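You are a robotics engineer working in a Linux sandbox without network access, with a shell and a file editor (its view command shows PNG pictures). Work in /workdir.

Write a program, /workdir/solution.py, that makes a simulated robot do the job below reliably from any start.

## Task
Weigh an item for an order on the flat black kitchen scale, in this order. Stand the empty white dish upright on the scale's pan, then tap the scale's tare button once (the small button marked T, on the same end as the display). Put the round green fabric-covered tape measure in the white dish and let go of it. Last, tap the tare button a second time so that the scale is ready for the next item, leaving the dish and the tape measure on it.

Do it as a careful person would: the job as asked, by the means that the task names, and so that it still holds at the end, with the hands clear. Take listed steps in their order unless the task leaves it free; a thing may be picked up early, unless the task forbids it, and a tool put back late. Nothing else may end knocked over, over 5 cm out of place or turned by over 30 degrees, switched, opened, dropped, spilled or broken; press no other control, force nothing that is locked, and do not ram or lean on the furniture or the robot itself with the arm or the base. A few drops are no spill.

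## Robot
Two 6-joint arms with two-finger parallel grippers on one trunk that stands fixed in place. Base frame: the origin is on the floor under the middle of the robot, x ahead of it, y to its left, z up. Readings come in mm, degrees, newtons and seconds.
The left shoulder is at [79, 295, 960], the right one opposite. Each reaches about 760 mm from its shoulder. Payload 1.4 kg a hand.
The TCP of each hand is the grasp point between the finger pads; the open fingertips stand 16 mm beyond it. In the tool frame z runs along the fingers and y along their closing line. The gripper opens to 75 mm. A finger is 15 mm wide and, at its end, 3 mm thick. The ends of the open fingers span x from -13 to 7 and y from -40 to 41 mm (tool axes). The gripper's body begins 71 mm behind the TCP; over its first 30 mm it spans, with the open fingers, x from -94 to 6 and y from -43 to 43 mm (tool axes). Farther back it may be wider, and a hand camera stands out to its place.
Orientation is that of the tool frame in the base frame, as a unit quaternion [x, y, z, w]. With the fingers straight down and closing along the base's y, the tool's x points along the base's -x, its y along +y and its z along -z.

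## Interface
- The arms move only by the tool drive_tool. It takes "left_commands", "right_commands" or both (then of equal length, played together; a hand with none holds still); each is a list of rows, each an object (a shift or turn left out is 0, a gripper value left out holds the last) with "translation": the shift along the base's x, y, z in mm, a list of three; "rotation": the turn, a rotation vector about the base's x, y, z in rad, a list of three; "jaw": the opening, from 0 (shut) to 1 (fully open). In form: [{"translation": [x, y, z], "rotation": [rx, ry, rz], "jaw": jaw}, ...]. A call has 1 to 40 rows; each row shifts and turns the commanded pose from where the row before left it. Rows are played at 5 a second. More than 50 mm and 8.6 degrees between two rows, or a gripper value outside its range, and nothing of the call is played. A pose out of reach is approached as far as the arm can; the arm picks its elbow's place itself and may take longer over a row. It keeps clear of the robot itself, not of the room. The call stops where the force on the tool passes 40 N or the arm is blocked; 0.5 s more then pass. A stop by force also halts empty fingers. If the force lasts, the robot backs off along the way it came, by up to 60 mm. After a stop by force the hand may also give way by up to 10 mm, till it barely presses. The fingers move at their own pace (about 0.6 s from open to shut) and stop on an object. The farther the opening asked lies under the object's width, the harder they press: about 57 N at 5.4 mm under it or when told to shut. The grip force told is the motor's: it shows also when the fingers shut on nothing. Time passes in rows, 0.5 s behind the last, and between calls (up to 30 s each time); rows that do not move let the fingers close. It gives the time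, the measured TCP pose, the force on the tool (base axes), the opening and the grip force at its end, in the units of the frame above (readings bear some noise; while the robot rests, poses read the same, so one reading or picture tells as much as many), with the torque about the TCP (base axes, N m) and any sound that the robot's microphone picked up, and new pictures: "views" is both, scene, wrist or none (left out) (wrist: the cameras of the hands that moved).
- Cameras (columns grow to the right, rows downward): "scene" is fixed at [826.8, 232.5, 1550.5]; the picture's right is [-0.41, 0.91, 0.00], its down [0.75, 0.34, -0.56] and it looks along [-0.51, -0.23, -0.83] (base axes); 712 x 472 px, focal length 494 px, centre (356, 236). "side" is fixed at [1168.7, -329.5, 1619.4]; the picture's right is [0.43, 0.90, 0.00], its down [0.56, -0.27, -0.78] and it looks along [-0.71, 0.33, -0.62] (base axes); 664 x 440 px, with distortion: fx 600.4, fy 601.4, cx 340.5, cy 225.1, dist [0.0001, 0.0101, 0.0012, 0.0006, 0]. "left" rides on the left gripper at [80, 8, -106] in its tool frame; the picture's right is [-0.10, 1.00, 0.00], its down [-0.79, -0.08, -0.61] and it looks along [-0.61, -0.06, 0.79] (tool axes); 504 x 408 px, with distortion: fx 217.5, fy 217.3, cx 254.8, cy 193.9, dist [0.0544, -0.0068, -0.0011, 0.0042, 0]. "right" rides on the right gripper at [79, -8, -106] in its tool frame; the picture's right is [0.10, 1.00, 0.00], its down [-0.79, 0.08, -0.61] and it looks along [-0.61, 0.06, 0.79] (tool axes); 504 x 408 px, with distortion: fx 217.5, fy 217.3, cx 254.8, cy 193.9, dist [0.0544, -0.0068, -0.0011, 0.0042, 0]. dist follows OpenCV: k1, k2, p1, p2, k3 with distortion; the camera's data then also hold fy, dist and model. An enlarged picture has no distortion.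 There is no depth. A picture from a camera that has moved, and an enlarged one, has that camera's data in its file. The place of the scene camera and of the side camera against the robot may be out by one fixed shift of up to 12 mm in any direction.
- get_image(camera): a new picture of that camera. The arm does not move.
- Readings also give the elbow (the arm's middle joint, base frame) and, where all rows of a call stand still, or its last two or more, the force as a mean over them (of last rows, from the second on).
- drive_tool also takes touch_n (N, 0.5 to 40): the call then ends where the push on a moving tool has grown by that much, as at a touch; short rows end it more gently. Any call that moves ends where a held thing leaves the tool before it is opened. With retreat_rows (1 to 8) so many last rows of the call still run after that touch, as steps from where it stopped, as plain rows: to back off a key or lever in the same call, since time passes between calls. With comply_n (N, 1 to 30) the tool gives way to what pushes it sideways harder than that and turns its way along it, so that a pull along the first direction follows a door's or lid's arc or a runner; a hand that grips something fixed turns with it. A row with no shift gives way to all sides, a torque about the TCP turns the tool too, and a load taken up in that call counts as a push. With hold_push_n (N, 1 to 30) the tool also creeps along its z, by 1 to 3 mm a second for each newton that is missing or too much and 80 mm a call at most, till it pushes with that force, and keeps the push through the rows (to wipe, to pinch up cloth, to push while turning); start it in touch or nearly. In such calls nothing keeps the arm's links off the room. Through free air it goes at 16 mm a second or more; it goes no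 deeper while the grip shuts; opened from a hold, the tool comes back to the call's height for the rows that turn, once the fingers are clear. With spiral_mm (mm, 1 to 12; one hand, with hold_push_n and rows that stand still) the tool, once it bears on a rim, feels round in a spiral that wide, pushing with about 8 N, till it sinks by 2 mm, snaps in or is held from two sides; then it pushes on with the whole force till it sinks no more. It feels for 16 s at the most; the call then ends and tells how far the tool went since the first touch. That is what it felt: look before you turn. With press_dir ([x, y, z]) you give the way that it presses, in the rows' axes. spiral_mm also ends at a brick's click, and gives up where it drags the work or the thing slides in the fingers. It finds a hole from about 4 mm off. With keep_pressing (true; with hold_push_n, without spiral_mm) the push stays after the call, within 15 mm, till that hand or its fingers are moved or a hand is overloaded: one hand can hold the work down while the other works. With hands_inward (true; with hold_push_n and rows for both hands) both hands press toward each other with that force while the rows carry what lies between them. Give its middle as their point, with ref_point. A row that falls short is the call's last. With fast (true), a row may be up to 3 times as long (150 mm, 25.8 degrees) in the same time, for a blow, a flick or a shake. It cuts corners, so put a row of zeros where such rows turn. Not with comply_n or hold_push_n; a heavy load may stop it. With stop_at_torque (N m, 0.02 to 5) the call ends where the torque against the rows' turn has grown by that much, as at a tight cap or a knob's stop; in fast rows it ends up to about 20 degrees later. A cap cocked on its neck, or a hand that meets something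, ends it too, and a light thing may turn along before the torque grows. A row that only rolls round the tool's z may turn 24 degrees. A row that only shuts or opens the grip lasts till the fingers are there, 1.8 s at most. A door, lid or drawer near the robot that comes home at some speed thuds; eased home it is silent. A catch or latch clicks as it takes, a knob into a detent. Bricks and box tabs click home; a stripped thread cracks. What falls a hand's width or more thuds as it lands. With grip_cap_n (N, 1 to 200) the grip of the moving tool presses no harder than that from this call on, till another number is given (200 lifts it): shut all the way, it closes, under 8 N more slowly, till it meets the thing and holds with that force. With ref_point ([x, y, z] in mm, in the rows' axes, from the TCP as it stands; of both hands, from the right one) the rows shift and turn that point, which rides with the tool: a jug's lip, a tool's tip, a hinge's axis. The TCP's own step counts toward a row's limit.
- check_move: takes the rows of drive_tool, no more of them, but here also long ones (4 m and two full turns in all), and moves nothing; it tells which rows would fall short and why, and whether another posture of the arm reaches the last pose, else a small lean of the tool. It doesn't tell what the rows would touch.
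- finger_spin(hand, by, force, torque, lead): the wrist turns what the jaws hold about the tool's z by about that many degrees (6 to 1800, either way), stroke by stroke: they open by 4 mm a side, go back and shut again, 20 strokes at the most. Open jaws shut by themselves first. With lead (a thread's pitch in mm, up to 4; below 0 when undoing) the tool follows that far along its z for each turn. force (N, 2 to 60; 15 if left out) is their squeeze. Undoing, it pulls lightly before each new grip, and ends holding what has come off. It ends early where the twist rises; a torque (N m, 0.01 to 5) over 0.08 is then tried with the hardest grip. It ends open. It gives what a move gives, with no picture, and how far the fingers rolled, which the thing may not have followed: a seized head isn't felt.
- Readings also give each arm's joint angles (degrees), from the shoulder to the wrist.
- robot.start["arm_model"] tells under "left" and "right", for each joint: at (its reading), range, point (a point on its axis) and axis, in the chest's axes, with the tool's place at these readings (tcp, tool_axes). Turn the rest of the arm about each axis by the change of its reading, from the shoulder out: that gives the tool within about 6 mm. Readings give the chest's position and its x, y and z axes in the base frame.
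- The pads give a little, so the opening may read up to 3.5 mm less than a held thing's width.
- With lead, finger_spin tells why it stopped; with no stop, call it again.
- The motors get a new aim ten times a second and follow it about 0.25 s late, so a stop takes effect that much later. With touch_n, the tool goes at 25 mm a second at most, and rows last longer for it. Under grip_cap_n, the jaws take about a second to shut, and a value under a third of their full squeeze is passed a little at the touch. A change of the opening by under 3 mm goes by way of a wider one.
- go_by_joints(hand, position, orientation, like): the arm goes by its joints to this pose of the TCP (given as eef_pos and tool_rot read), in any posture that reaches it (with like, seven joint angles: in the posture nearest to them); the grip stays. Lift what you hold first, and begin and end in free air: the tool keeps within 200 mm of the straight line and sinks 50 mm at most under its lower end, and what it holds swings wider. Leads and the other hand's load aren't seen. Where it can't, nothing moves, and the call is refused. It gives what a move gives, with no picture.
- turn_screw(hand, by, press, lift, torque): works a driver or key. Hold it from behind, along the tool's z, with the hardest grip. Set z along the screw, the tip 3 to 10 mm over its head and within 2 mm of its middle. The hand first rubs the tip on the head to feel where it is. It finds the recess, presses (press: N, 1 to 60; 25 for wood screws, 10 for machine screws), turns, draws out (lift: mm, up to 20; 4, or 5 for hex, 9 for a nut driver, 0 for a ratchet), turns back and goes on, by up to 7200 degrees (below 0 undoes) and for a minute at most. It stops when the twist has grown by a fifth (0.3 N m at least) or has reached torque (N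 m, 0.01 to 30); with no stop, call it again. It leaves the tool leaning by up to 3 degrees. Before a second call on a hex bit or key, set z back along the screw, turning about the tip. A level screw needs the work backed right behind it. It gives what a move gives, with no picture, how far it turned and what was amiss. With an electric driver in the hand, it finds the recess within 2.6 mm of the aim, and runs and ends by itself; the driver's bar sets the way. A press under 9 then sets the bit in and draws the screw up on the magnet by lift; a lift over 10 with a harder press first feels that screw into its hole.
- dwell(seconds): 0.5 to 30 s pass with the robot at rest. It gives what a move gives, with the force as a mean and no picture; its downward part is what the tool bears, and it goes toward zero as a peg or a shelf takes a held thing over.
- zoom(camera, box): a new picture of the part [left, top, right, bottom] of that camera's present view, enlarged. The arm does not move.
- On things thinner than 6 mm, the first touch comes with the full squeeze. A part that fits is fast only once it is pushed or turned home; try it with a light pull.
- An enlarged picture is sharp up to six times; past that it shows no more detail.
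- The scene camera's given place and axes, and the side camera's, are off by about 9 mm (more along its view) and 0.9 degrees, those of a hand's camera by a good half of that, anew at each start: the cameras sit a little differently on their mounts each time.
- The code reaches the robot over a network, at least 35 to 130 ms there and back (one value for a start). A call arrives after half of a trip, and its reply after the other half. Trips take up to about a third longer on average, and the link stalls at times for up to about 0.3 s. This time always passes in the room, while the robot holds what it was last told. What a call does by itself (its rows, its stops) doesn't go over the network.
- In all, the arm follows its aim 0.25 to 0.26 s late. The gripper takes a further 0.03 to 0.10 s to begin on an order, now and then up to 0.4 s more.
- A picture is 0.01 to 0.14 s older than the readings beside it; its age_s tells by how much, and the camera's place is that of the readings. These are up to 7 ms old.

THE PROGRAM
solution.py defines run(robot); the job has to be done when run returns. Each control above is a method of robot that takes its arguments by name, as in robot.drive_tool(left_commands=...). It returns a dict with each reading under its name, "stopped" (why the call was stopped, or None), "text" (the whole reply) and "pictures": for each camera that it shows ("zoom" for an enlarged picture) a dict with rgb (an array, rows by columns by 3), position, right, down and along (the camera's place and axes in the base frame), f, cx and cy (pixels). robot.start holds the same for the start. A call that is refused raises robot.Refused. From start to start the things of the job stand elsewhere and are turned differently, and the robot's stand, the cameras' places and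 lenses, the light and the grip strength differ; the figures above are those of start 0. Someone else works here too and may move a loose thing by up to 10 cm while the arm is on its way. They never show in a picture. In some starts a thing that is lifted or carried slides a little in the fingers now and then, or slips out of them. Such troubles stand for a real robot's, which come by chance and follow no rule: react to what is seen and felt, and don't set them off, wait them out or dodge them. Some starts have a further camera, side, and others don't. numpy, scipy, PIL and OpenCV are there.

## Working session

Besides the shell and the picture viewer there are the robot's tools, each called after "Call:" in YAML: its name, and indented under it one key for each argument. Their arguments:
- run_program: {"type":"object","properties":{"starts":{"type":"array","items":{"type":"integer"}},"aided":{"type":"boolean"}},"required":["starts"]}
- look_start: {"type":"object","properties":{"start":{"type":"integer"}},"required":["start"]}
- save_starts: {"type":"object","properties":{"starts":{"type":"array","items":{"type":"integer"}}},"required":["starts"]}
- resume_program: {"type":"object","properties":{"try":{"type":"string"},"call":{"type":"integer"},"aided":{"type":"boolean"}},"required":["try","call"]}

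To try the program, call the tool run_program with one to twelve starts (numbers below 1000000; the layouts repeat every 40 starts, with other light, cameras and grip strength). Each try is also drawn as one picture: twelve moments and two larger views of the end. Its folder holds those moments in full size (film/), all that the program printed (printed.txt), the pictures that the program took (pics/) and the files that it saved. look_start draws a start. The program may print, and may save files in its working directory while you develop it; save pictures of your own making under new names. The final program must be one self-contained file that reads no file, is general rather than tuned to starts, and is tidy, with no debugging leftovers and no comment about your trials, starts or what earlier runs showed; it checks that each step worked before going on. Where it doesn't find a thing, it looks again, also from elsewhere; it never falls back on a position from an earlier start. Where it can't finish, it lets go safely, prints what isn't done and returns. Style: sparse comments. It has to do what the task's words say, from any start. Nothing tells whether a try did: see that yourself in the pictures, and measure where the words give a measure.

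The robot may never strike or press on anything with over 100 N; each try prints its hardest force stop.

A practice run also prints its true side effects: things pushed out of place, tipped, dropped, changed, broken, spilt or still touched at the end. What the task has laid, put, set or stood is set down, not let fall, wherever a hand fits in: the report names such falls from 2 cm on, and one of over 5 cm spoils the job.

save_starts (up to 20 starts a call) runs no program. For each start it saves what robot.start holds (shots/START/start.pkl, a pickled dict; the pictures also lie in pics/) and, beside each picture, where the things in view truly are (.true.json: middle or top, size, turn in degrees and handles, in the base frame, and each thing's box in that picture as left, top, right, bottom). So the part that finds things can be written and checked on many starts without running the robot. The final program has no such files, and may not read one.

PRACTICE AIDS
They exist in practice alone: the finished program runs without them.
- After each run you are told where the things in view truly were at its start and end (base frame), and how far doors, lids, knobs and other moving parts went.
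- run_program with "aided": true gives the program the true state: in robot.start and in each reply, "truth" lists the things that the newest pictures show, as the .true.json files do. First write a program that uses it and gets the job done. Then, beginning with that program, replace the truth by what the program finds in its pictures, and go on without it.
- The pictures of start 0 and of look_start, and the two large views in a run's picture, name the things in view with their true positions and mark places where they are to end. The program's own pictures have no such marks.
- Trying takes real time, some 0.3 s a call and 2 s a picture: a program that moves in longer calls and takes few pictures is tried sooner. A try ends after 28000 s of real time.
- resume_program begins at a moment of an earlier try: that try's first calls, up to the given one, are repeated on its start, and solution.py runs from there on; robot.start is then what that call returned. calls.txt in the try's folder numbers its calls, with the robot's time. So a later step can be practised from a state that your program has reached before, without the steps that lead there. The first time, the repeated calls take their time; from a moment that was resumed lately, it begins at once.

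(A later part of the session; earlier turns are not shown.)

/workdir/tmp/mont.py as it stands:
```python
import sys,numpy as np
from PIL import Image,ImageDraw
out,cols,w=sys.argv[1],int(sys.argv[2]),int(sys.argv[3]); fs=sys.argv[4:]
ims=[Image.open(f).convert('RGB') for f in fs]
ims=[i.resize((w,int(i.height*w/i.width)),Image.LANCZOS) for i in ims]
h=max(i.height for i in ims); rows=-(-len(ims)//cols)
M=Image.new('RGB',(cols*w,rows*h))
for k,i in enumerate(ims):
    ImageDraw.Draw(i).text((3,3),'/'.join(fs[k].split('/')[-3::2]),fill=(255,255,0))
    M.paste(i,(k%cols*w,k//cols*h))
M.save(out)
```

View /workdir/tmp/a.png

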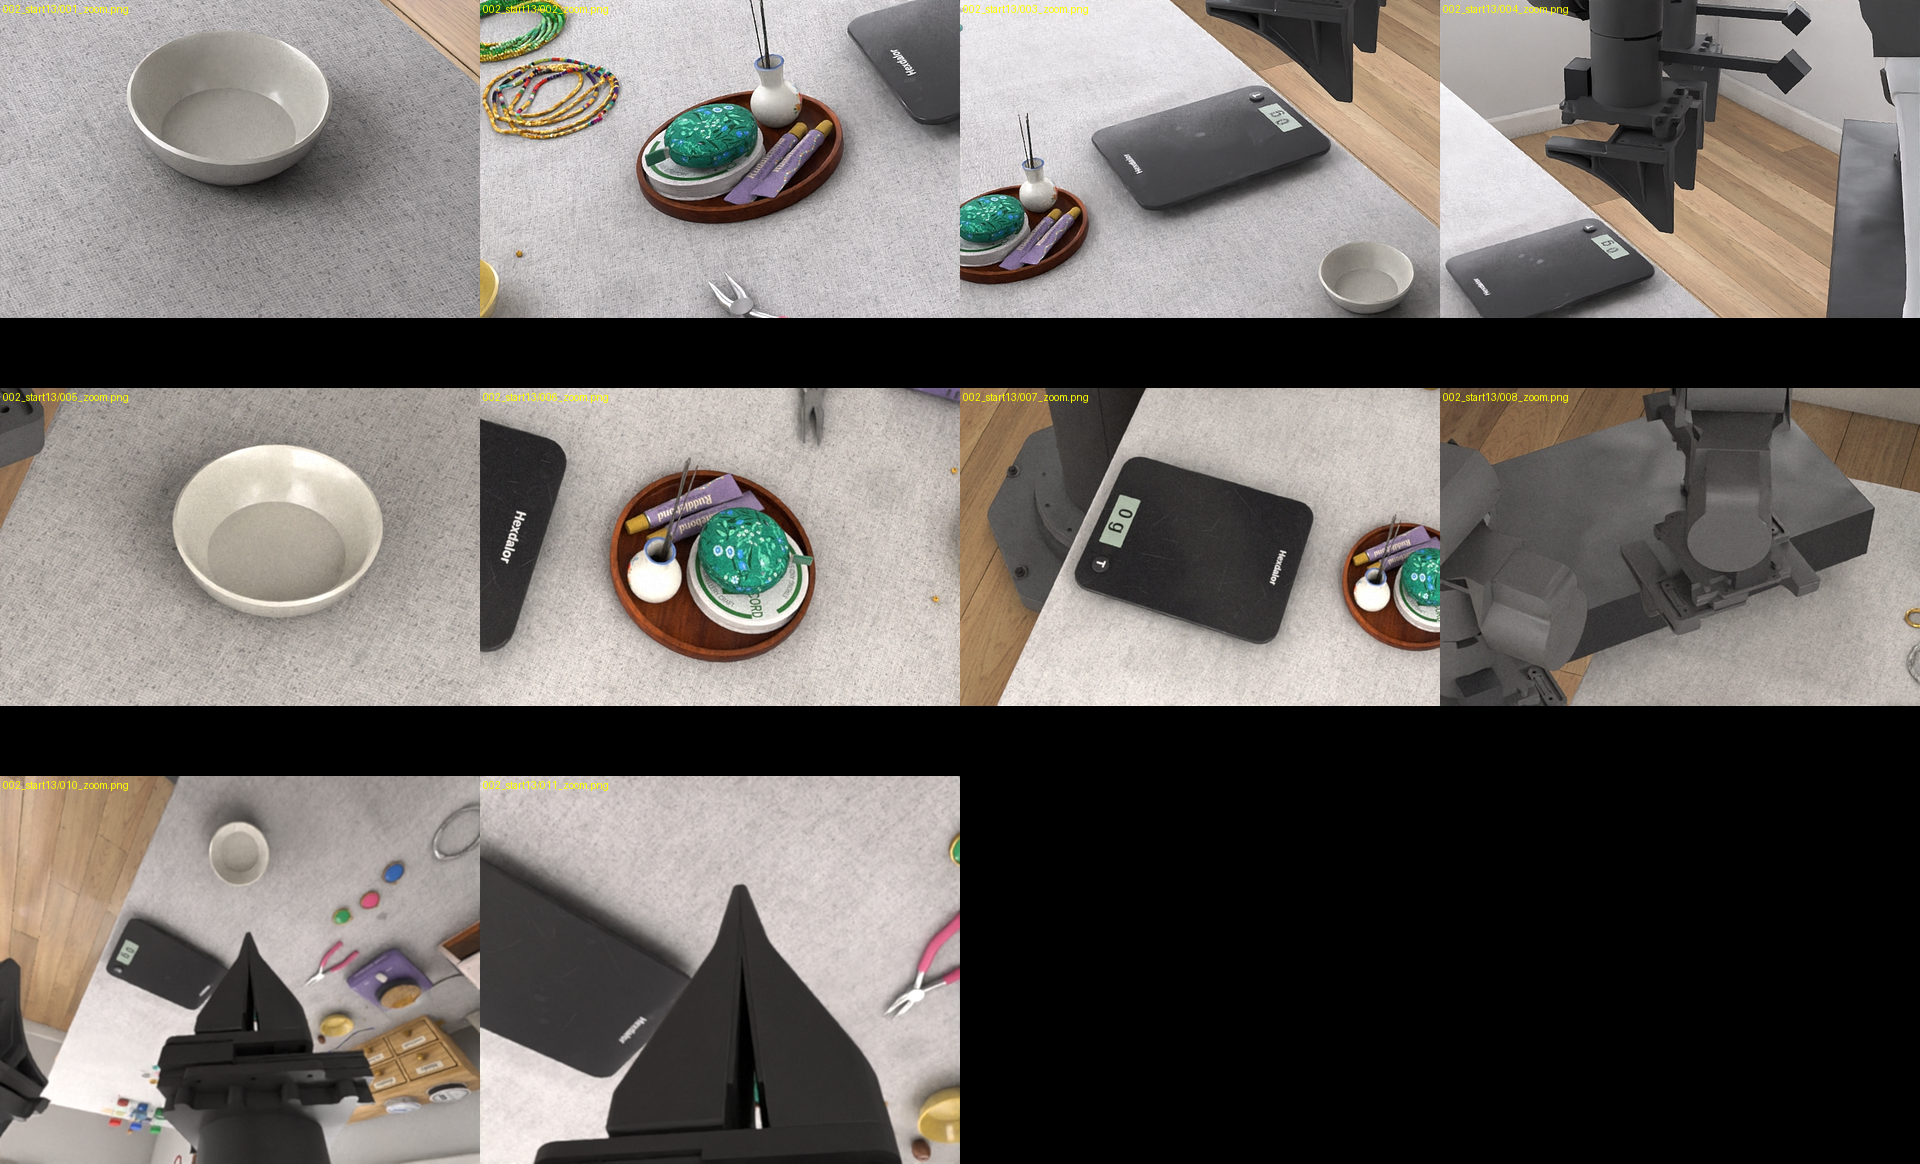

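View /workdir/runs/002_start13/pics/004_zoom.png

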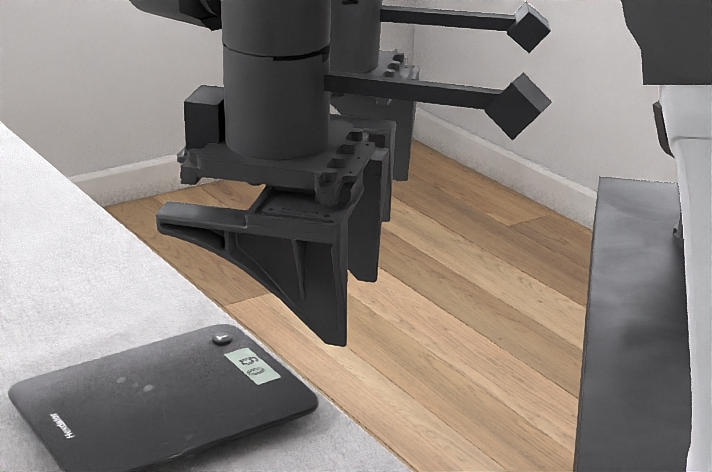

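View /workdir/runs/002_start13/pics/002_zoom.png

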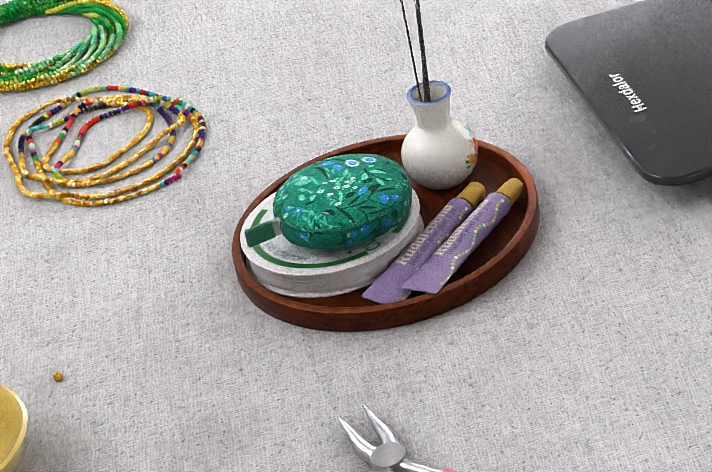

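```bash
cd /workdir && mkdir -p dev && cat > dev/kin.py <<'E'
import numpy as np
from scipy.spatial.transform import Rotation as Rot

def rotvec(v): return Rot.from_rotvec(v).as_matrix()
def rotlog(R): return Rot.from_matrix(R).as_rotvec()
class Chain:
    def __init__(self,start,hand):
        m=start['arm_model'][hand]
        self.use=[i for i,a in enumerate(m['axis']) if np.linalg.norm(a)>.5]
        C=np.array(start['chest axes']).T; o=np.array(start['chest position'])
        self.at=np.radians(m['at'])[self.use]
        self.range=np.radians(m['range'])[self.use]
        self.point=np.array(m['point'])[self.use]@C.T+o
        ax=np.array(m['axis'])[self.use]@C.T
        self.axis=ax/np.linalg.norm(ax,axis=1)[:,None]
        self.tcp=C@m['tcp']+o
        self.R=Rot.from_matrix(C@np.array(m['tool_axes']).T).as_matrix()
    def fk(self,q):
        R,t=np.eye(3),np.zeros(3); P=[];A=[]
        Rs=rotvec(self.axis*(q-self.at)[:,None])
        for p,a,Q in zip(self.point,self.axis,Rs):
            P.append(R@p+t);A.append(R@a)
            t=t+R@(p-Q@p); R=R@Q
        return R@self.tcp+t,R@self.R,np.array(P),np.array(A)
    def ik(self,p,R,q=None,margin=np.radians(3)):
        q=self.at.copy() if q is None else q.copy()
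        for _ in range(60):
            x,Q,P,A=self.fk(q)
            e=np.r_[p-x,200*rotlog(R@Q.T)]
            if np.linalg.norm(e)<.3: return q
            J=np.vstack([np.cross(A,x-P).T,200*A.T])
            d=np.linalg.solve(J.T@J+25*np.eye(6),J.T@e)
            q=np.clip(q+d*min(1,.4/np.abs(d).max()),self.range[:,0]+margin,self.range[:,1]-margin)
        return None
def Rz(d): return rotvec([0,0,np.radians(d)])
def Ry(d): return rotvec([0,np.radians(d),0])
def Rx(d): return rotvec([np.radians(d),0,0])
DOWN=np.diag([-1.,1,-1])
def att(az,lean,roll=0): return Rz(az)@Ry(-lean)@Rz(roll)@DOWN
E
cat > tmp/r.py <<'E'
import sys;sys.path.insert(0,'dev')
from kin import *
import pickle
np.set_printoptions(precision=0,suppress=True,linewidth=200)
s=pickle.load(open('shots/0/start.pkl','rb'))
L=Chain(s,'left');Rr=Chain(s,'right')
print(L.fk(L.at)[:2],Rot.from_quat(s['left_tool_rot']).as_matrix()*1000-L.R*1000)
for tp in [(579,132),(614,96),(649,132),(649,203),(685,167)]:
    print('tape',tp)
    for az in range(-90,61,15):
        r=[]
        for lean in range(10,81,5):
            q=L.ik(np.r_[tp,793],att(az,lean))
            if q is not None: r.append((lean,np.degrees(q)))
        print('  ',az,[a for a,b in r][:1],[a for a,b in r][-1:],r[0][1] if r else '',r[1][1] if len(r)>1 else '')
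E
python3 tmp/r.py
```

```text
(array([322., 231., 976.]), array([[-1., -0.,  0.],
       [-0.,  1.,  0.],
       [-0.,  0., -1.]])) [[ 0. -1.  1.]
 [-1.  0. -1.]
 [-1. -1. -0.]]
tape (579, 132)
   -90 [25] [80] [ 15.  76.  25.  72.  66. -74.] [ 13.  72.  33.  67.  61. -75.]
   -75 [20] [80] [ 17.  72.  32.  65.  73. -57.] [ 15.  67.  44.  56.  69. -57.]
   -60 [20] [80] [ 17.  68.  42.  56.  76. -41.] [ 16.  62.  54.  46.  73. -41.]
   -45 [15] [80] [ 18.  76.  25.  66.  83. -26.] [ 17.  65.  47.  50.  81. -26.]
   -30 [15] [80] [ 18.  74.  29.  62.  87. -12.] [ 18.  64.  50.  47.  86. -12.]
   -15 [15] [80] [18. 74. 29. 62. 91.  3.] [18. 64. 50. 46. 91.  3.]
   0 [15] [80] [18. 75. 27. 64. 95. 17.] [18. 64. 49. 48. 96. 17.]
   15 [15] [80] [18. 77. 23. 68. 98. 32.] [ 19.  66.  45.  52. 101.  32.]
   30 [20] [80] [ 19.  69.  39.  59. 105.  47.] [ 20.  64.  50.  50. 109.  48.]
   45 [20] [80] [ 19.  75.  26.  70. 108.  63.] [ 21.  69.  39.  61. 113.  64.]
   60 [35] [60] [ 24.  79.  20.  77. 125.  83.] [ 26.  78.  24.  74. 130.  84.]
tape (614, 96)
   -90 [70] [80] [  6.  87.  20.  56.  21. -72.] [  6.  84.  30.  46.  16. -69.]
   -75 [40] [80] [ 14.  73.  36.  49.  56. -54.] [ 13.  69.  46.  41.  51. -53.]
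   -60 [30] [80] [ 17.  75.  28.  53.  70. -39.] [ 16.  67.  46.  40.  67. -38.]
   -45 [30] [80] [ 18.  69.  42.  42.  77. -24.] [ 18.  63.  56.  30.  75. -23.]
   -30 [25] [80] [20. 77. 24. 54. 86. -9.] [19. 66. 48. 37. 85. -9.]
   -15 [25] [80] [21. 77. 25. 53. 92.  5.] [21. 66. 48. 36. 93.  5.]
   0 [30] [80] [ 22.  68.  45.  40. 101.  19.] [ 22.  62.  58.  28. 103.  19.]
   15 [30] [80] [ 23.  72.  35.  49. 108.  34.] [ 24.  66.  50.  36. 111.  33.]
   30 [35] [80] [ 25.  75.  31.  53. 118.  49.] [ 26.  69.  44.  42. 122.  49.]
   45 [50] [80] [ 30.  82.  20.  60. 138.  67.] [ 31.  77.  32.  51. 143.  66.]
   60 [] []  
tape (649, 132)
   -90 [] []  
   -75 [55] [80] [  6.  78.  31.  44.  40. -56.] [  5.  75.  41.  34.  36. -54.]
   -60 [40] [80] [ 11.  75.  32.  44.  61. -42.] [ 10.  69.  46.  32.  57. -40.]
   -45 [35] [80] [ 13.  73.  36.  41.  72. -27.] [ 12.  66.  51.  28.  70. -26.]
   -30 [35] [80] [ 14.  68.  45.  33.  81. -13.] [ 14.  63.  58.  20.  80. -12.]
   -15 [30] [80] [16. 78. 24. 48. 90.  1.] [16. 67. 48. 30. 91.  1.]
   0 [35] [80] [ 18.  69.  44.  33. 100.  15.] [ 18.  63.  58.  21. 101.  14.]
   15 [35] [80] [ 19.  74.  33.  43. 109.  29.] [ 20.  67.  49.  29. 112.  28.]
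   30 [40] [80] [ 21.  77.  28.  48. 120.  44.] [ 22.  70.  43.  35. 124.  42.]
   45 [55] [80] [ 26.  85.  16.  53. 141.  59.] [ 27.  78.  34.  40. 145.  57.]
   60 [] []  
tape (649, 203)
   -90 [] []  
   -75 [60] [80] [ -2.  80.  29.  50.  32. -65.] [ -3.  78.  37.  42.  28. -64.]
   -60 [40] [80] [  4.  72.  37.  46.  58. -49.] [  2.  68.  48.  36.  53. -48.]
   -45 [30] [80] [  7.  78.  23.  55.  72. -34.] [  6.  68.  44.  39.  69. -34.]
   -30 [30] [80] [  8.  71.  38.  43.  79. -20.] [  7.  64.  54.  30.  77. -19.]
   -15 [30] [80] [ 9. 68. 43. 39. 87. -5.] [ 9. 62. 58. 26. 86. -5.]
   0 [30] [80] [10. 69. 42. 39. 95.  9.] [10. 62. 57. 26. 96.  9.]
   15 [30] [80] [ 11.  72.  36.  45. 103.  23.] [ 12.  65.  52.  31. 105.  23.]
   30 [35] [80] [ 13.  70.  40.  43. 113.  38.] [ 14.  65.  52.  32. 117.  37.]
   45 [40] [80] [ 16.  77.  28.  53. 124.  54.] [ 17.  71.  41.  42. 128.  53.]
   60 [75] [80] [ 24.  86.  24.  47. 164.  67.] [ 24.  82.  36.  33. 169.  61.]
tape (685, 167)
   -90 [] []  
   -75 [80] [80] [ -2.  86.  33.   8.  17. -36.] 
   -60 [55] [80] [  4.  76.  38.  28.  47. -41.] [  3.  73.  47.  17.  43. -38.]
   -45 [45] [80] [  7.  73.  39.  30.  64. -29.] [  6.  68.  51.  17.  61. -27.]
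   -30 [40] [80] [ 10.  74.  36.  32.  77. -16.] [  9.  67.  52.  18.  76. -15.]
   -15 [40] [80] [12. 71. 42. 27. 88. -3.] [12. 65. 56. 14. 88. -2.]
   0 [40] [80] [14. 72. 40. 29. 99. 10.] [ 14.  66.  54.  16. 100.  10.]
   15 [40] [80] [ 15.  79.  25.  40. 109.  24.] [ 16.  70.  45.  24. 111.  23.]
   30 [50] [80] [ 19.  74.  38.  29. 125.  36.] [ 20.  71.  49.  18. 129.  34.]
   45 [65] [80] [ 23.  82.  29.  30. 147.  46.] [ 24.  79.  40.  16. 151.  42.]
   60 [] []  
```

```bash
cd /workdir && cat dev/kin.py > solution.py && cat >> solution.py <<'E'
import pickle
np.set_printoptions(precision=1,suppress=True,linewidth=200)
def proj(p,X):
    d=np.array(X,float)-p['position']
    z=d@p['along']
    return np.array([p['cx']+p['f']*(d@p['right'])/z,p['cy']+p['f']*(d@p['down'])/z]),z
def run(robot):
    s=robot.start
    T={t['name']:t for t in s['truth']}
    out=[('start',s)]
    st={'r':s}
    def pose(h): return np.array(st['r'][h+'_eef_pos']),Rot.from_quat(st['r'][h+'_tool_rot']).as_matrix()
    cmd={h:pose(h) for h in('left','right')}
    def go(h,p,R,tag,views=None,jaw=None,step=30):
        p=np.array(p,float)
        p0,R0=cmd[h]
        d=p-p0;w=rotlog(R@R0.T)
        n=int(max(1,np.ceil(np.linalg.norm(d)/step),np.ceil(np.degrees(np.linalg.norm(w))/6)))
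        rows=[{'translation':(d/n).tolist(),'rotation':(w/n).tolist()} for _ in range(n)]
        if jaw is not None: rows[0]['jaw']=jaw
        kw={h+'_commands':rows}
        if views: kw['views']=views
        r=robot.drive_tool(**kw); st['r']=r; cmd[h]=(p,R)
        x,Q=pose(h)
        print(tag,h,r['clock'],r['stopped'],'cmd',p,'err',x-p,np.degrees(rotlog(Q@R.T)),'F',r[h+'_ft_force'],r[h+'_joint angles'])
        out.append((tag,r))
    def zoom(cam,box,tag):
        o=robot.zoom(camera=cam,box=[float(b) for b in box]); o['read']=st['r'].copy(); o['read']['pictures']=None; out.append((tag,o))
    tape=np.array(T['fabric covered tape measure']['centre']);dish=np.array(T['glazed bead dish']['centre']);btn=np.array(T['kitchen scale tare button']['centre']);pan=np.array(T['kitchen scale pan']['top'])
    for cam in ['scene','side']:
        p=s['pictures'][cam]
        for X,r in [(dish,65),(tape+[-10,-20,20],90),(pan,160)]:
            uv,z=proj(p,X); h=r*p['f']/z
            zoom(cam,[uv[0]-h,uv[1]-h,uv[0]+h,uv[1]+h],cam)
    go('left',dish+[0,0,170],att(0,0),'a','wrist')
    go('left',dish+[0,0,170],att(0,0),'still')
    go('left',dish+[0,0,170],att(0,0),'still')
    for k in range(1,5): go('left',dish+[0,2*k,170],att(0,0),'y')
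    for k in range(1,5): go('left',dish+[2*k,8,170],att(0,0),'x')
    for k in range(1,5): go('left',dish+[8,8,170+2*k],att(0,0),'z')
    R=att(-40,28,-90); go('left',dish+[-30,25,10]-R[:,2]*110,R,'dish110','wrist')
    go('left',dish+[-30,25,10]-R[:,2]*50,R,'dish50','wrist')
    go('left',pan+[-30,25,25]-R[:,2]*70,R,'pan70','wrist')
    R=att(-40,28,90);go('left',pan+[-30,25,25]-R[:,2]*160,att(-40,28,0),'pan160','wrist')
    go('left',pan+[-30,25,25]-R[:,2]*70,R,'pan70b','wrist')
    go('left',dish+[-30,25,10]-R[:,2]*80,R,'dish80b','wrist')
    go('left',dish+[50,0,200],att(-20,20),'up')
    R=att(-55,50);go('left',tape+[0,0,100]-R[:,2]*110,R,'tapeA','wrist')
    go('left',tape+[0,0,30]-R[:,2]*80,R,'tapeB','wrist')
    zoom('left',[150,80,360,250],'tapeBz')
    go('left',tape+[0,0,100]-R[:,2]*150,R,'tapeC')
    R=att(20,45);go('left',tape+[0,0,100]-R[:,2]*150,R,'tapeD','wrist')
    R=att(25,20);go('right',btn-R[:,2]*120,R,'btn120','wrist')
    zoom('right',[170,110,340,240],'openz')
    go('right',btn-R[:,2]*50,R,'btn50','wrist',jaw=0)
    zoom('right',[170,110,340,240],'shutz')
    R=att(25,20,70);go('right',btn-R[:,2]*50,R,'btn50b','wrist',jaw=0)
    R=att(25,20,-70);go('right',btn-R[:,2]*50,R,'btn50c','wrist',jaw=0)
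    pickle.dump(out,open('out.pkl','wb'))
    print(' '*3000)
E
```

```text
(no output)
```

Call:
run_program:
  starts: [0,5]
  aided: true

```text
start 0: the program ran to its end; ended at 53 s after 39 calls; force stops 0; side effects: none; picture: runs/003_start0/film.png
truly, at the start (base frame, mm): glazed bead dish middle [348.0, 176.0, 772.0], turned 33.0 degrees; kitchen scale pan top [479.0, -15.0, 778.0], turned -45.0 degrees; kitchen scale tare button middle [445.0, -128.0, 779.0], slid to -0.0 (shut 0.0, open 2.0); fabric covered tape measure middle [614.0, 167.0, 790.0], turned -105.0 degrees; resin pendant middle [387.0, 324.0, 763.0], turned -15.0 degrees; resin pendant middle [363.0, 366.0, 763.0], turned -40.0 degrees; kitchen scale middle [467.0, -28.0, 769.0], turned -45.0 degrees; resin pendant middle [321.0, 390.0, 763.0], turned -65.0 degrees; round nose pliers handle middle [486.0, 304.0, 764.0], turned to -0.0 degrees (shut 0.0, open 13.0); round nose pliers middle [510.0, 316.0, 764.0], turned -37.0 degrees; spinner switch middle [507.0, 400.0, 802.0], turned to -20.0 degrees (shut -20.0, open 20.0); silver bangle middle [276.0, 467.0, 763.0], turned -45.0 degrees; small glue tube middle [559.0, 157.0, 771.0], turned -4.0 degrees; long beading needle middle [592.0, 118.0, 826.0], turned -108.0 degrees; long beading needle middle [593.0, 117.0, 827.0], turned -107.0 degrees; glue tube cap middle [557.0, 120.0, 770.0], turned -4.0 degrees
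truly, at the end (base frame, mm): glazed bead dish middle [348.0, 176.0, 772.0], turned 33.0 degrees; kitchen scale pan top [479.0, -15.0, 778.0], turned -45.0 degrees; kitchen scale tare button middle [445.0, -128.0, 779.0], slid to -0.0 (shut 0.0, open 2.0); fabric covered tape measure middle [614.0, 167.0, 790.0], turned -105.0 degrees; kitchen scale middle [467.0, -28.0, 769.0], turned -45.0 degrees; long beading needle middle [591.0, 117.0, 826.0], turned -108.0 degrees; long beading needle middle [593.0, 117.0, 827.0], turned -107.0 degrees; long beading needle middle [592.0, 118.0, 826.0], turned -108.0 degrees; long beading needle middle [596.0, 118.0, 827.0], turned -108.0 degrees; tape measure rewind button middle [614.0, 167.0, 802.0], slid to -0.0 (shut 0.0, open 1.0); glue tube cap middle [557.0, 120.0, 770.0], turned -4.0 degrees; small glue tube middle [559.0, 157.0, 771.0], turned -4.0 degrees; small flowered vase middle [598.0, 107.0, 789.0], turned -105.0 degrees; glue tube cap middle [573.0, 128.0, 770.0], turned -3.0 degrees; small glue tube middle [575.0, 165.0, 769.0], turned -3.0 degrees; tape measure pull tab middle [637.0, 198.0, 790.0], slid to 0.0 (shut 0.0, open 1500.0)
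truly, parts that move: kitchen scale tare button slides from 0 (shut) to 2 (open) mm: -0 at the start, -0 to -0 on the way, -0 at the end; round nose pliers handle turns from 0 (shut) to 13 (open) degrees: -0 at the start, -0 to -0 on the way, -0 at the end; spinner switch turns from -20 (shut) to 20 (open) degrees: -20 at the start, -20 to -20 on the way, -20 at the end; tool drawer slides from 0 (shut) to 320 (open) mm: 0 at the start, 0 to 0 on the way, 0 at the end; tape measure rewind button slides from 0 (shut) to 1 (open) mm: -0 at the start, -0 to -0 on the way, -0 at the end; tape measure pull tab slides from 0 (shut) to 1500 (open) mm: 0 at the start, 0 to 0 on the way, 0 at the end

start 5: the program crashed; ended at 0 s after 3 calls; force stops 0; side effects: none; picture: runs/003_start5/film.png
truly, at the start (base frame, mm): glazed bead dish middle [368.0, 79.0, 772.0], turned -97.0 degrees; kitchen scale pan top [479.0, -86.0, 778.0], turned -45.0 degrees; kitchen scale tare button middle [445.0, -199.0, 779.0], slid to -0.0 (shut 0.0, open 2.0); fabric covered tape measure middle [614.0, 97.0, 790.0], turned -105.0 degrees; resin pendant middle [387.0, 254.0, 763.0], turned -15.0 degrees; kitchen scale middle [467.0, -99.0, 769.0], turned -45.0 degrees; resin pendant middle [363.0, 295.0, 763.0], turned -40.0 degrees; resin pendant middle [321.0, 320.0, 763.0], turned -65.0 degrees; round nose pliers handle middle [486.0, 233.0, 764.0], turned to -0.0 degrees (shut 0.0, open 13.0); round nose pliers middle [510.0, 245.0, 764.0], turned -37.0 degrees; small glue tube middle [559.0, 87.0, 771.0], turned -4.0 degrees; long beading needle middle [591.0, 46.0, 826.0], turned -108.0 degrees; glue tube cap middle [557.0, 49.0, 770.0], turned -4.0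 degrees; long beading needle middle [593.0, 47.0, 827.0], turned -107.0 degrees; spinner switch middle [507.0, 330.0, 802.0], turned to -20.0 degrees (shut -20.0, open 20.0); long beading needle middle [596.0, 48.0, 827.0], turned -108.0 degrees
truly, at the end (base frame, mm): glazed bead dish middle [368.0, 79.0, 772.0], turned -97.0 degrees; kitchen scale pan top [479.0, -86.0, 778.0], turned -45.0 degrees; kitchen scale tare button middle [445.0, -199.0, 779.0], slid to -0.0 (shut 0.0, open 2.0); fabric covered tape measure middle [614.0, 97.0, 790.0], turned -105.0 degrees; resin pendant middle [387.0, 254.0, 763.0], turned -15.0 degrees; kitchen scale middle [467.0, -99.0, 769.0], turned -45.0 degrees; resin pendant middle [363.0, 295.0, 763.0], turned -40.0 degrees; resin pendant middle [321.0, 320.0, 763.0], turned -65.0 degrees; round nose pliers handle middle [486.0, 233.0, 764.0], turned to -0.0 degrees (shut 0.0, open 13.0); round nose pliers middle [510.0, 245.0, 764.0], turned -37.0 degrees; small glue tube middle [559.0, 87.0, 771.0], turned -4.0 degrees; long beading needle middle [591.0, 46.0, 826.0], turned -108.0 degrees; long beading needle middle [592.0, 47.0, 826.0], turned -108.0 degrees; glue tube cap middle [557.0, 49.0, 770.0], turned -4.0 degrees; long beading needle middle [593.0, 47.0, 827.0], turned -107.0 degrees; spinner switch middle [507.0, 330.0, 802.0], turned to -20.0 degrees (shut -20.0, open 20.0)
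truly, parts that move: kitchen scale tare button slides from 0 (shut) to 2 (open) mm: -0 at the start, -0 to -0 on the way, -0 at the end; round nose pliers handle turns from 0 (shut) to 13 (open) degrees: -0 at the start, -0 to -0 on the way, -0 at the end; spinner switch turns from -20 (shut) to 20 (open) degrees: -20 at the start, -20 to -20 on the way, -20 at the end
Traceback (most recent call last):
  File "solution.py", line 73, in run
    zoom(cam,[uv[0]-h,uv[1]-h,uv[0]+h,uv[1]+h],cam)
    ~~~~^^^^^^^^^^^^^^^^^^^^^^^^^^^^^^^^^^^^^^^^^^^
  File "solution.py", line 67, in zoom
    o=robot.zoom(camera=cam,box=[float(b) for b in box]); o['read']=st['r'].copy(); o['read']['pictures']=None; out.append((tag,o))
Refused: 494.28618683353415 is not a number from 0 to 472
```

```bash
cd /workdir; cat runs/003_start0/printed.txt | sed 's/ \+/ /g'; ls runs/003_start0/pics/*.png | xargs -n1 basename | tr '\n' ' '; python3 tmp/mont.py tmp/a.png 4 480 $(ls runs/003_start0/pics/*.png | tail -16)
```

```text
a left 1.5 None cmd [348. 176. 942.] err [-1.1 1.9 -0.5] [0.2 0. 0.1] F [-5.9, 2.8, -2.1] [20.3, 18.1, 0.0, 92.2, 69.7, 90.2, 20.5]
still left 2.3 None cmd [348. 176. 942.] err [-1. 1.8 -0.6] [0.2 0. 0.1] F [-4.5, 1.5, -0.8] [20.4, 18.1, 0.0, 92.2, 69.7, 90.2, 20.5]
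still left 3.1 None cmd [348. 176. 942.] err [-1. 1.8 -0.6] [0.2 0. 0.1] F [-4.8, 1.0, -1.1] [20.4, 18.1, 0.0, 92.2, 69.7, 90.2, 20.5]
y left 3.8 None cmd [348. 178. 942.] err [-0.7 0.5 -0.5] [ 0.2 -0.1 0.2] F [-1.5, 0.1, 0.5] [20.2, 18.1, 0.0, 92.2, 69.6, 90.2, 20.4]
y left 4.6 None cmd [348. 180. 942.] err [-0.5 -0.4 -0.5] [ 0.2 -0.1 0. ] F [-1.0, -0.7, 0.1] [20.1, 18.1, 0.0, 92.2, 69.7, 90.3, 20.1]
y left 5.3 None cmd [348. 182. 942.] err [-0.5 -1.9 -0.4] [ 0.2 -0.1 -0.1] F [-0.4, -0.7, -0.4] [20.0, 18.1, 0.0, 92.2, 69.7, 90.2, 20.0]
y left 6.1 None cmd [348. 184. 942.] err [-0.1 -2.5 -0.3] [ 0.3 0. -0.1] F [-0.1, -0.7, 0.3] [19.8, 18.1, 0.0, 92.2, 69.7, 90.3, 19.7]
x left 6.8 None cmd [350. 184. 942.] err [-1.8 -2. -0.3] [ 0.3 0. -0.1] F [-2.4, -0.3, -0.7] [19.7, 18.1, 0.0, 92.2, 69.7, 90.3, 19.6]
x left 7.6 None cmd [352. 184. 942.] err [-2.7 -2.4 0.3] [ 0.2 -0.2 -0.1] F [-4.4, 0.9, -2.1] [19.7, 18.2, 0.0, 91.9, 69.7, 90.3, 19.6]
x left 8.3 None cmd [354. 184. 942.] err [-1.7 -1.5 1.4] [ 0.1 -0.3 -0.2] F [-7.1, 1.1, -1.8] [19.4, 18.5, 0.0, 91.3, 69.9, 90.3, 19.2]
x left 9.1 None cmd [356. 184. 942.] err [-0.8 -1.1 2.1] [ 0.1 -0.5 -0.2] F [-4.7, 1.0, -1.4] [19.2, 19.1, 0.0, 90.3, 70.2, 90.3, 19.0]
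z left 9.9 None cmd [356. 184. 944.] err [-1.8 -1.4 0.4] [ 0.2 -0.3 -0.2] F [-2.9, 0.3, -1.0] [19.3, 19.0, 0.0, 90.3, 70.4, 90.3, 19.1]
z left 10.6 None cmd [356. 184. 946.] err [-0.8 -1.1 0.9] [ 0.1 -0.5 -0.2] F [-4.2, 1.6, -1.4] [19.2, 19.1, 0.0, 89.7, 70.9, 90.3, 19.0]
z left 11.4 None cmd [356. 184. 948.] err [-0.8 -0.8 1.3] [ 0.2 -0.3 -0.2] F [-5.4, 0.8, -2.9] [19.2, 19.1, 0.0, 89.2, 71.5, 90.3, 19.0]
z left 12.1 None cmd [356. 184. 950.] err [-0.8 -1.1 0.4] [ 0.2 -0.3 -0.2] F [-3.1, 0.7, -1.0] [19.2, 19.1, 0.0, 88.9, 71.8, 90.3, 19.0]
dish110 left 17.1 None cmd [278.4 234.2 879.1] err [ 1.5 -1.1 0.8] [ 0.2 0.2 -0. ] F [1.4, -2.3, 1.2] [21.0, -34.3, 0.0, 157.6, 30.2, 81.3, -107.0]
dish50 left 18.1 None cmd [300. 216.1 826.1] err [ 2.7 -1.8 1.5] [-0.6 -0.4 -0.1] F [-1.0, -0.2, 3.4] [23.8, -14.6, 0.0, 162.7, 4.4, 82.1, -104.3]
pan70 left 20.3 None cmd [423.8 31.1 864.8] err [-1.8 -0.4 4.5] [-0.7 -0.2 -0.2] F [-4.8, 5.4, -0.6] [42.5, 21.5, 0.0, 112.1, 17.8, 90.8, -87.8]
pan160 left 23.9 None cmd [391.5 58.3 944.3] err [-1.1 0.4 -6.3] [ 1. 0.3 -0.2] F [-3.6, 1.7, -3.2] [36.0, 15.4, 0.0, 98.1, 39.4, 88.5, -4.0]
pan70b left 27.6 None cmd [423.8 31.1 864.8] err [-0.6 -1.8 5.5] [ 0.1 -0.6 -0.6] F [-1.5, -0.2, 1.7] [29.4, 23.1, 0.0, 109.2, 19.7, 85.2, 80.0]
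dish80b left 29.8 None cmd [289.2 225.1 852.6] err [2.6 1.3 1.9] [ 0.6 -0.2 0. ] F [4.0, -1.2, -0.4] [-2.5, -11.3, 0.0, 150.9, 18.8, 72.1, 50.7]
up left 33.0 None cmd [398. 176. 972.] err [-0.4 -0.3 0.8] [-0.4 -0.1 0.4] F [-6.8, 2.5, -3.2] [20.0, 9.9, 0.0, 95.4, 54.4, 89.7, 0.5]
tapeA left 35.1 None cmd [565.7 236. 960.7] err [-0.4 0.1 3.4] [ 0.5 -0.2 0.6] F [-9.8, -1.8, -2.7] [-2.0, 30.8, 0.0, 77.4, 38.5, 50.7, -44.4]
tapeB left 36.5 None cmd [578.8 217.2 871.4] err [ 2.4 -0.3 10. ] [-0.1 -1. 0.1] F [-1.6, 1.3, 2.4] [0.2, 37.8, 0.0, 86.3, 20.2, 51.2, -42.1]
tapeC left 38.1 None cmd [548.1 261.1 986.4] err [ 1.3 -1.1 -10.4] [0.3 1.1 0.5] F [-2.8, -1.9, -4.8] [-5.2, 28.8, 0.0, 77.0, 44.4, 49.0, -48.0]
tapeD left 41.3 None cmd [514.3 130.7 996.1] err [-0. 1.9 2. ] [-0.5 -0.4 -0. ] F [-7.9, 4.8, -2.9] [27.8, 23.8, 0.0, 78.6, 43.2, 121.4, 38.0]
btn120 right 43.1 None cmd [ 407.8 -145.3 891.8] err [ 1.1 -1.7 0.2] [-0.1 -0.2 -0.2] F [4.2, 3.1, 0.5] [23.7, 17.6, 0.0, 104.3, 37.9, 89.8, -1.1]
btn50 right 44.3 None cmd [ 429.5 -135.2 826. ] err [-0.4 -2. 3.7] [ 0.1 -0.4 0.1] F [-4.0, -1.5, 2.2] [23.8, 27.4, 0.0, 105.9, 26.3, 89.7, -1.2]
btn50b right 47.4 None cmd [ 429.5 -135.2 826. ] err [-1.4 -0.7 -4.5] [ 0.1 0.8 -0.6] F [6.9, 2.1, -0.9] [30.3, 25.4, 0.0, 113.4, 21.9, 91.6, -64.4]
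btn50c right 52.8 None cmd [ 429.5 -135.2 826. ] err [-1.6 -0.2 -4.7] [-0.6 0.5 0.3] F [6.8, 2.7, -1.4] [17.6, 25.7, 0.0, 113.0, 22.1, 87.8, 62.6]
 
000_left.png 000_right.png 000_scene.png 000_side.png 001_zoom.png 002_zoom.png 003_zoom.png 004_zoom.png 005_zoom.png 006_zoom.png 007_left.png 024_left.png 026_left.png 027_left.png 028_left.png 030_left.png 031_left.png 034_left.png 036_left.png 037_zoom.png 039_left.png 041_right.png 042_zoom.png 043_right.png 044_zoom.png 045_right.png 047_right.png 
```

View /workdir/tmp/a.png

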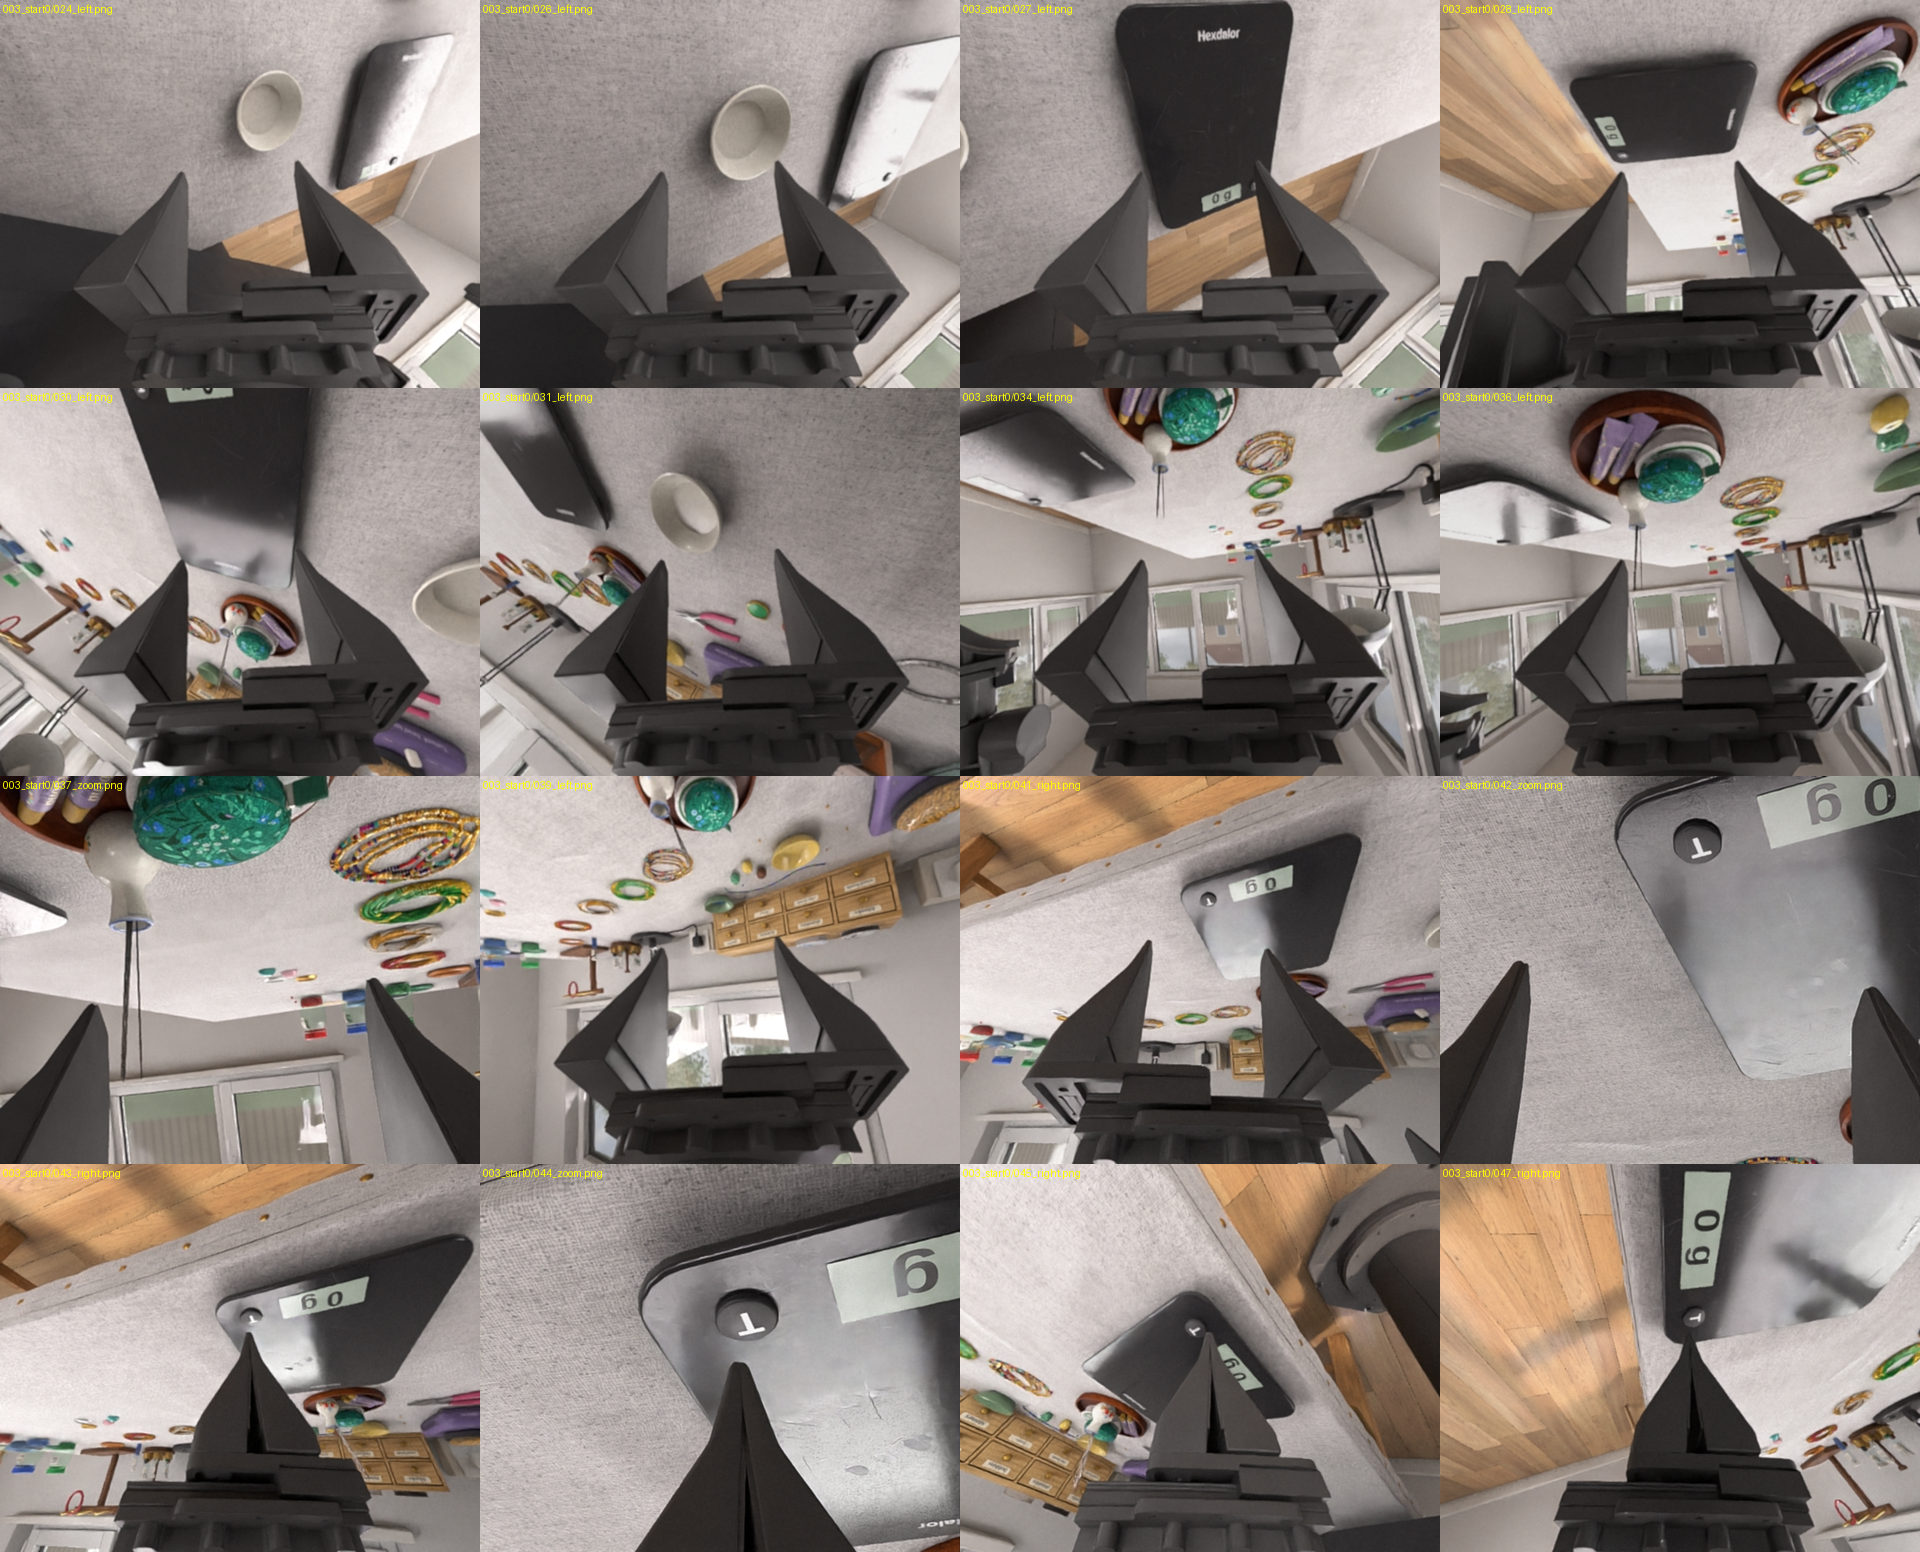

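```bash
cd /workdir && cat > dev/cam.py <<'E'
import numpy as np, cv2
from kin import *
class View:
    def __init__(self,pic):
        self.rgb=np.asarray(pic['rgb'])
        self.pos=np.array(pic['position'],float)
        self.R=Rot.from_matrix(np.column_stack([pic['right'],pic['down'],pic['along']])).as_matrix()
        self.f=np.array([pic['f'],pic.get('fy') or pic['f']]); self.c=np.array([pic['cx'],pic['cy']])
        self.dist=pic.get('dist')
    def project(self,X):
        d=(np.asarray(X,float)-self.pos)@self.R
        x,y=d[...,0]/d[...,2],d[...,1]/d[...,2]
        if self.dist is not None:
            k1,k2,p1,p2,k3=self.dist; r=np.minimum(x*x+y*y,4); g=1+r*(k1+r*(k2+r*k3))
            x,y=x*g+2*p1*x*y+p2*(r+2*x*x),y*g+p1*(r+2*y*y)+2*p2*x*y
        return np.stack([x,y],-1)*self.f+self.c
    def plan(self,o,yaw,w,h,res):
        X,Y=np.meshgrid(np.arange(-w,w,res),np.arange(h,-h,-res))
        P=np.stack([X,Y,0*X],-1)@Rz(yaw).T+o
        uv=self.project(P).astype(np.float32)
        return cv2.remap(self.rgb,uv[...,0],uv[...,1],cv2.INTER_CUBIC)
E
cat > tmp/r.py <<'E'
import sys;sys.path.insert(0,'dev')
from cam import *
import pickle
from PIL import Image
o=pickle.load(open('runs/003_start0/out.pkl','rb'))
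V=[View(r['pictures']['zoom']) for t,r in o[1:7]]
a=V[2].plan([467,-28,778],-45,130,130,.4)
b=V[1].plan([614,167,792],-90,104,104,.32)
c=V[0].plan([348,176,785],-90,65,65,.2)
Image.fromarray(np.hstack([a,b[:650,:650],c])).save('tmp/a.png')
for t,r in o:
    if 'zoom' in r['pictures']:
        p=r['pictures']['zoom'];print(t,r['text'],p['f'],p['cx'],p['cy'],p['rgb'].shape)
for t in o[-1][1]['truth']+[x for tt,r in o if tt=='tapeB' for x in r['truth']]:
    if any(k in t['name'] for k in('vase','tape','reel','tray','spool')): print(t)
E
python3 tmp/r.py
```

```text
scene 6.62 times; it has an f, cx and cy of its own 3272.0 -177.2 27.8 (472, 712, 3)
scene 3.96 times; it has an f, cx and cy of its own 1957.2 318.0 -337.8 (472, 712, 3)
scene 2.61 times; it has an f, cx and cy of its own 1289.6 475.6 107.5 (472, 712, 3)
side 7.23 times; it has an f, cx and cy of its own 4340.7 -28.3 -6.1 (441, 664, 3)
side 4.34 times; it has an f, cx and cy of its own 2607.2 -132.0 -241.4 (441, 664, 3)
side 2.57 times; it has an f, cx and cy of its own 1542.0 346.6 -36.7 (441, 664, 3)
tapeBz 2.43 times; it has an f, cx and cy of its own 527.9 253.0 272.3 (408, 504, 3)
openz 2.99 times; it has an f, cx and cy of its own 650.4 252.5 259.6 (408, 504, 3)
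shutz 2.99 times; it has an f, cx and cy of its own 650.4 252.5 259.6 (408, 504, 3)
{'name': 'fabric covered tape measure', 'centre': [614.0, 167.0, 790.0], 'size': [60.0, 60.0, 24.0], 'yaw': -105.0, 'tilt': 0, 'foot_top_z': [778.0, 801.0]}
{'name': 'tape measure rewind button', 'centre': [614.0, 167.0, 802.0], 'handles': [[614.0, 167.0, 803.0]], 'moves': 'slides', 'axis': [0.0, 0.0, -1.0], 'now': -0.0, 'shut_open': [0.0, 1.0]}
{'name': 'small flowered vase', 'centre': [598.0, 107.0, 789.0], 'size': [36.0, 36.0, 52.0], 'yaw': -105.0, 'tilt': 0, 'foot_top_z': [764.0, 815.0]}
{'name': 'tape measure pull tab', 'centre': [637.0, 198.0, 790.0], 'handles': [[638.0, 199.0, 790.0]], 'moves': 'slides', 'axis': [0.6, 0.8, 0.0], 'now': 0.0, 'shut_open': [0.0, 1500.0]}
{'name': 'fabric covered tape measure', 'centre': [614.0, 167.0, 790.0], 'size': [60.0, 60.0, 24.0], 'yaw': -105.0, 'tilt': 0, 'foot_top_z': [778.0, 801.0]}
{'name': 'tape measure rewind button', 'centre': [614.0, 167.0, 802.0], 'handles': [[614.0, 167.0, 803.0]], 'moves': 'slides', 'axis': [0.0, 0.0, -1.0], 'now': -0.0, 'shut_open': [0.0, 1.0]}
{'name': 'tape measure pull tab', 'centre': [637.0, 198.0, 790.0], 'handles': [[638.0, 199.0, 790.0]], 'moves': 'slides', 'axis': [0.6, 0.8, 0.0], 'now': 0.0, 'shut_open': [0.0, 1500.0]}
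{'name': 'thick clear elastic cord spool', 'centre': [623.0, 167.0, 771.0], 'size': [81.0, 81.0, 14.0], 'yaw': -105.0, 'tilt': 0, 'foot_top_z': [764.0, 778.0]}
{'name': 'round wooden tray', 'centre': [603.0, 152.0, 766.0], 'size': [140.0, 140.0, 12.0], 'yaw': -105.0, 'tilt': 0, 'foot_top_z': [760.0, 772.0]}
{'name': 'small flowered vase', 'centre': [598.0, 107.0, 789.0], 'size': [36.0, 36.0, 52.0], 'yaw': -105.0, 'tilt': 0, 'foot_top_z': [764.0, 815.0]}
```

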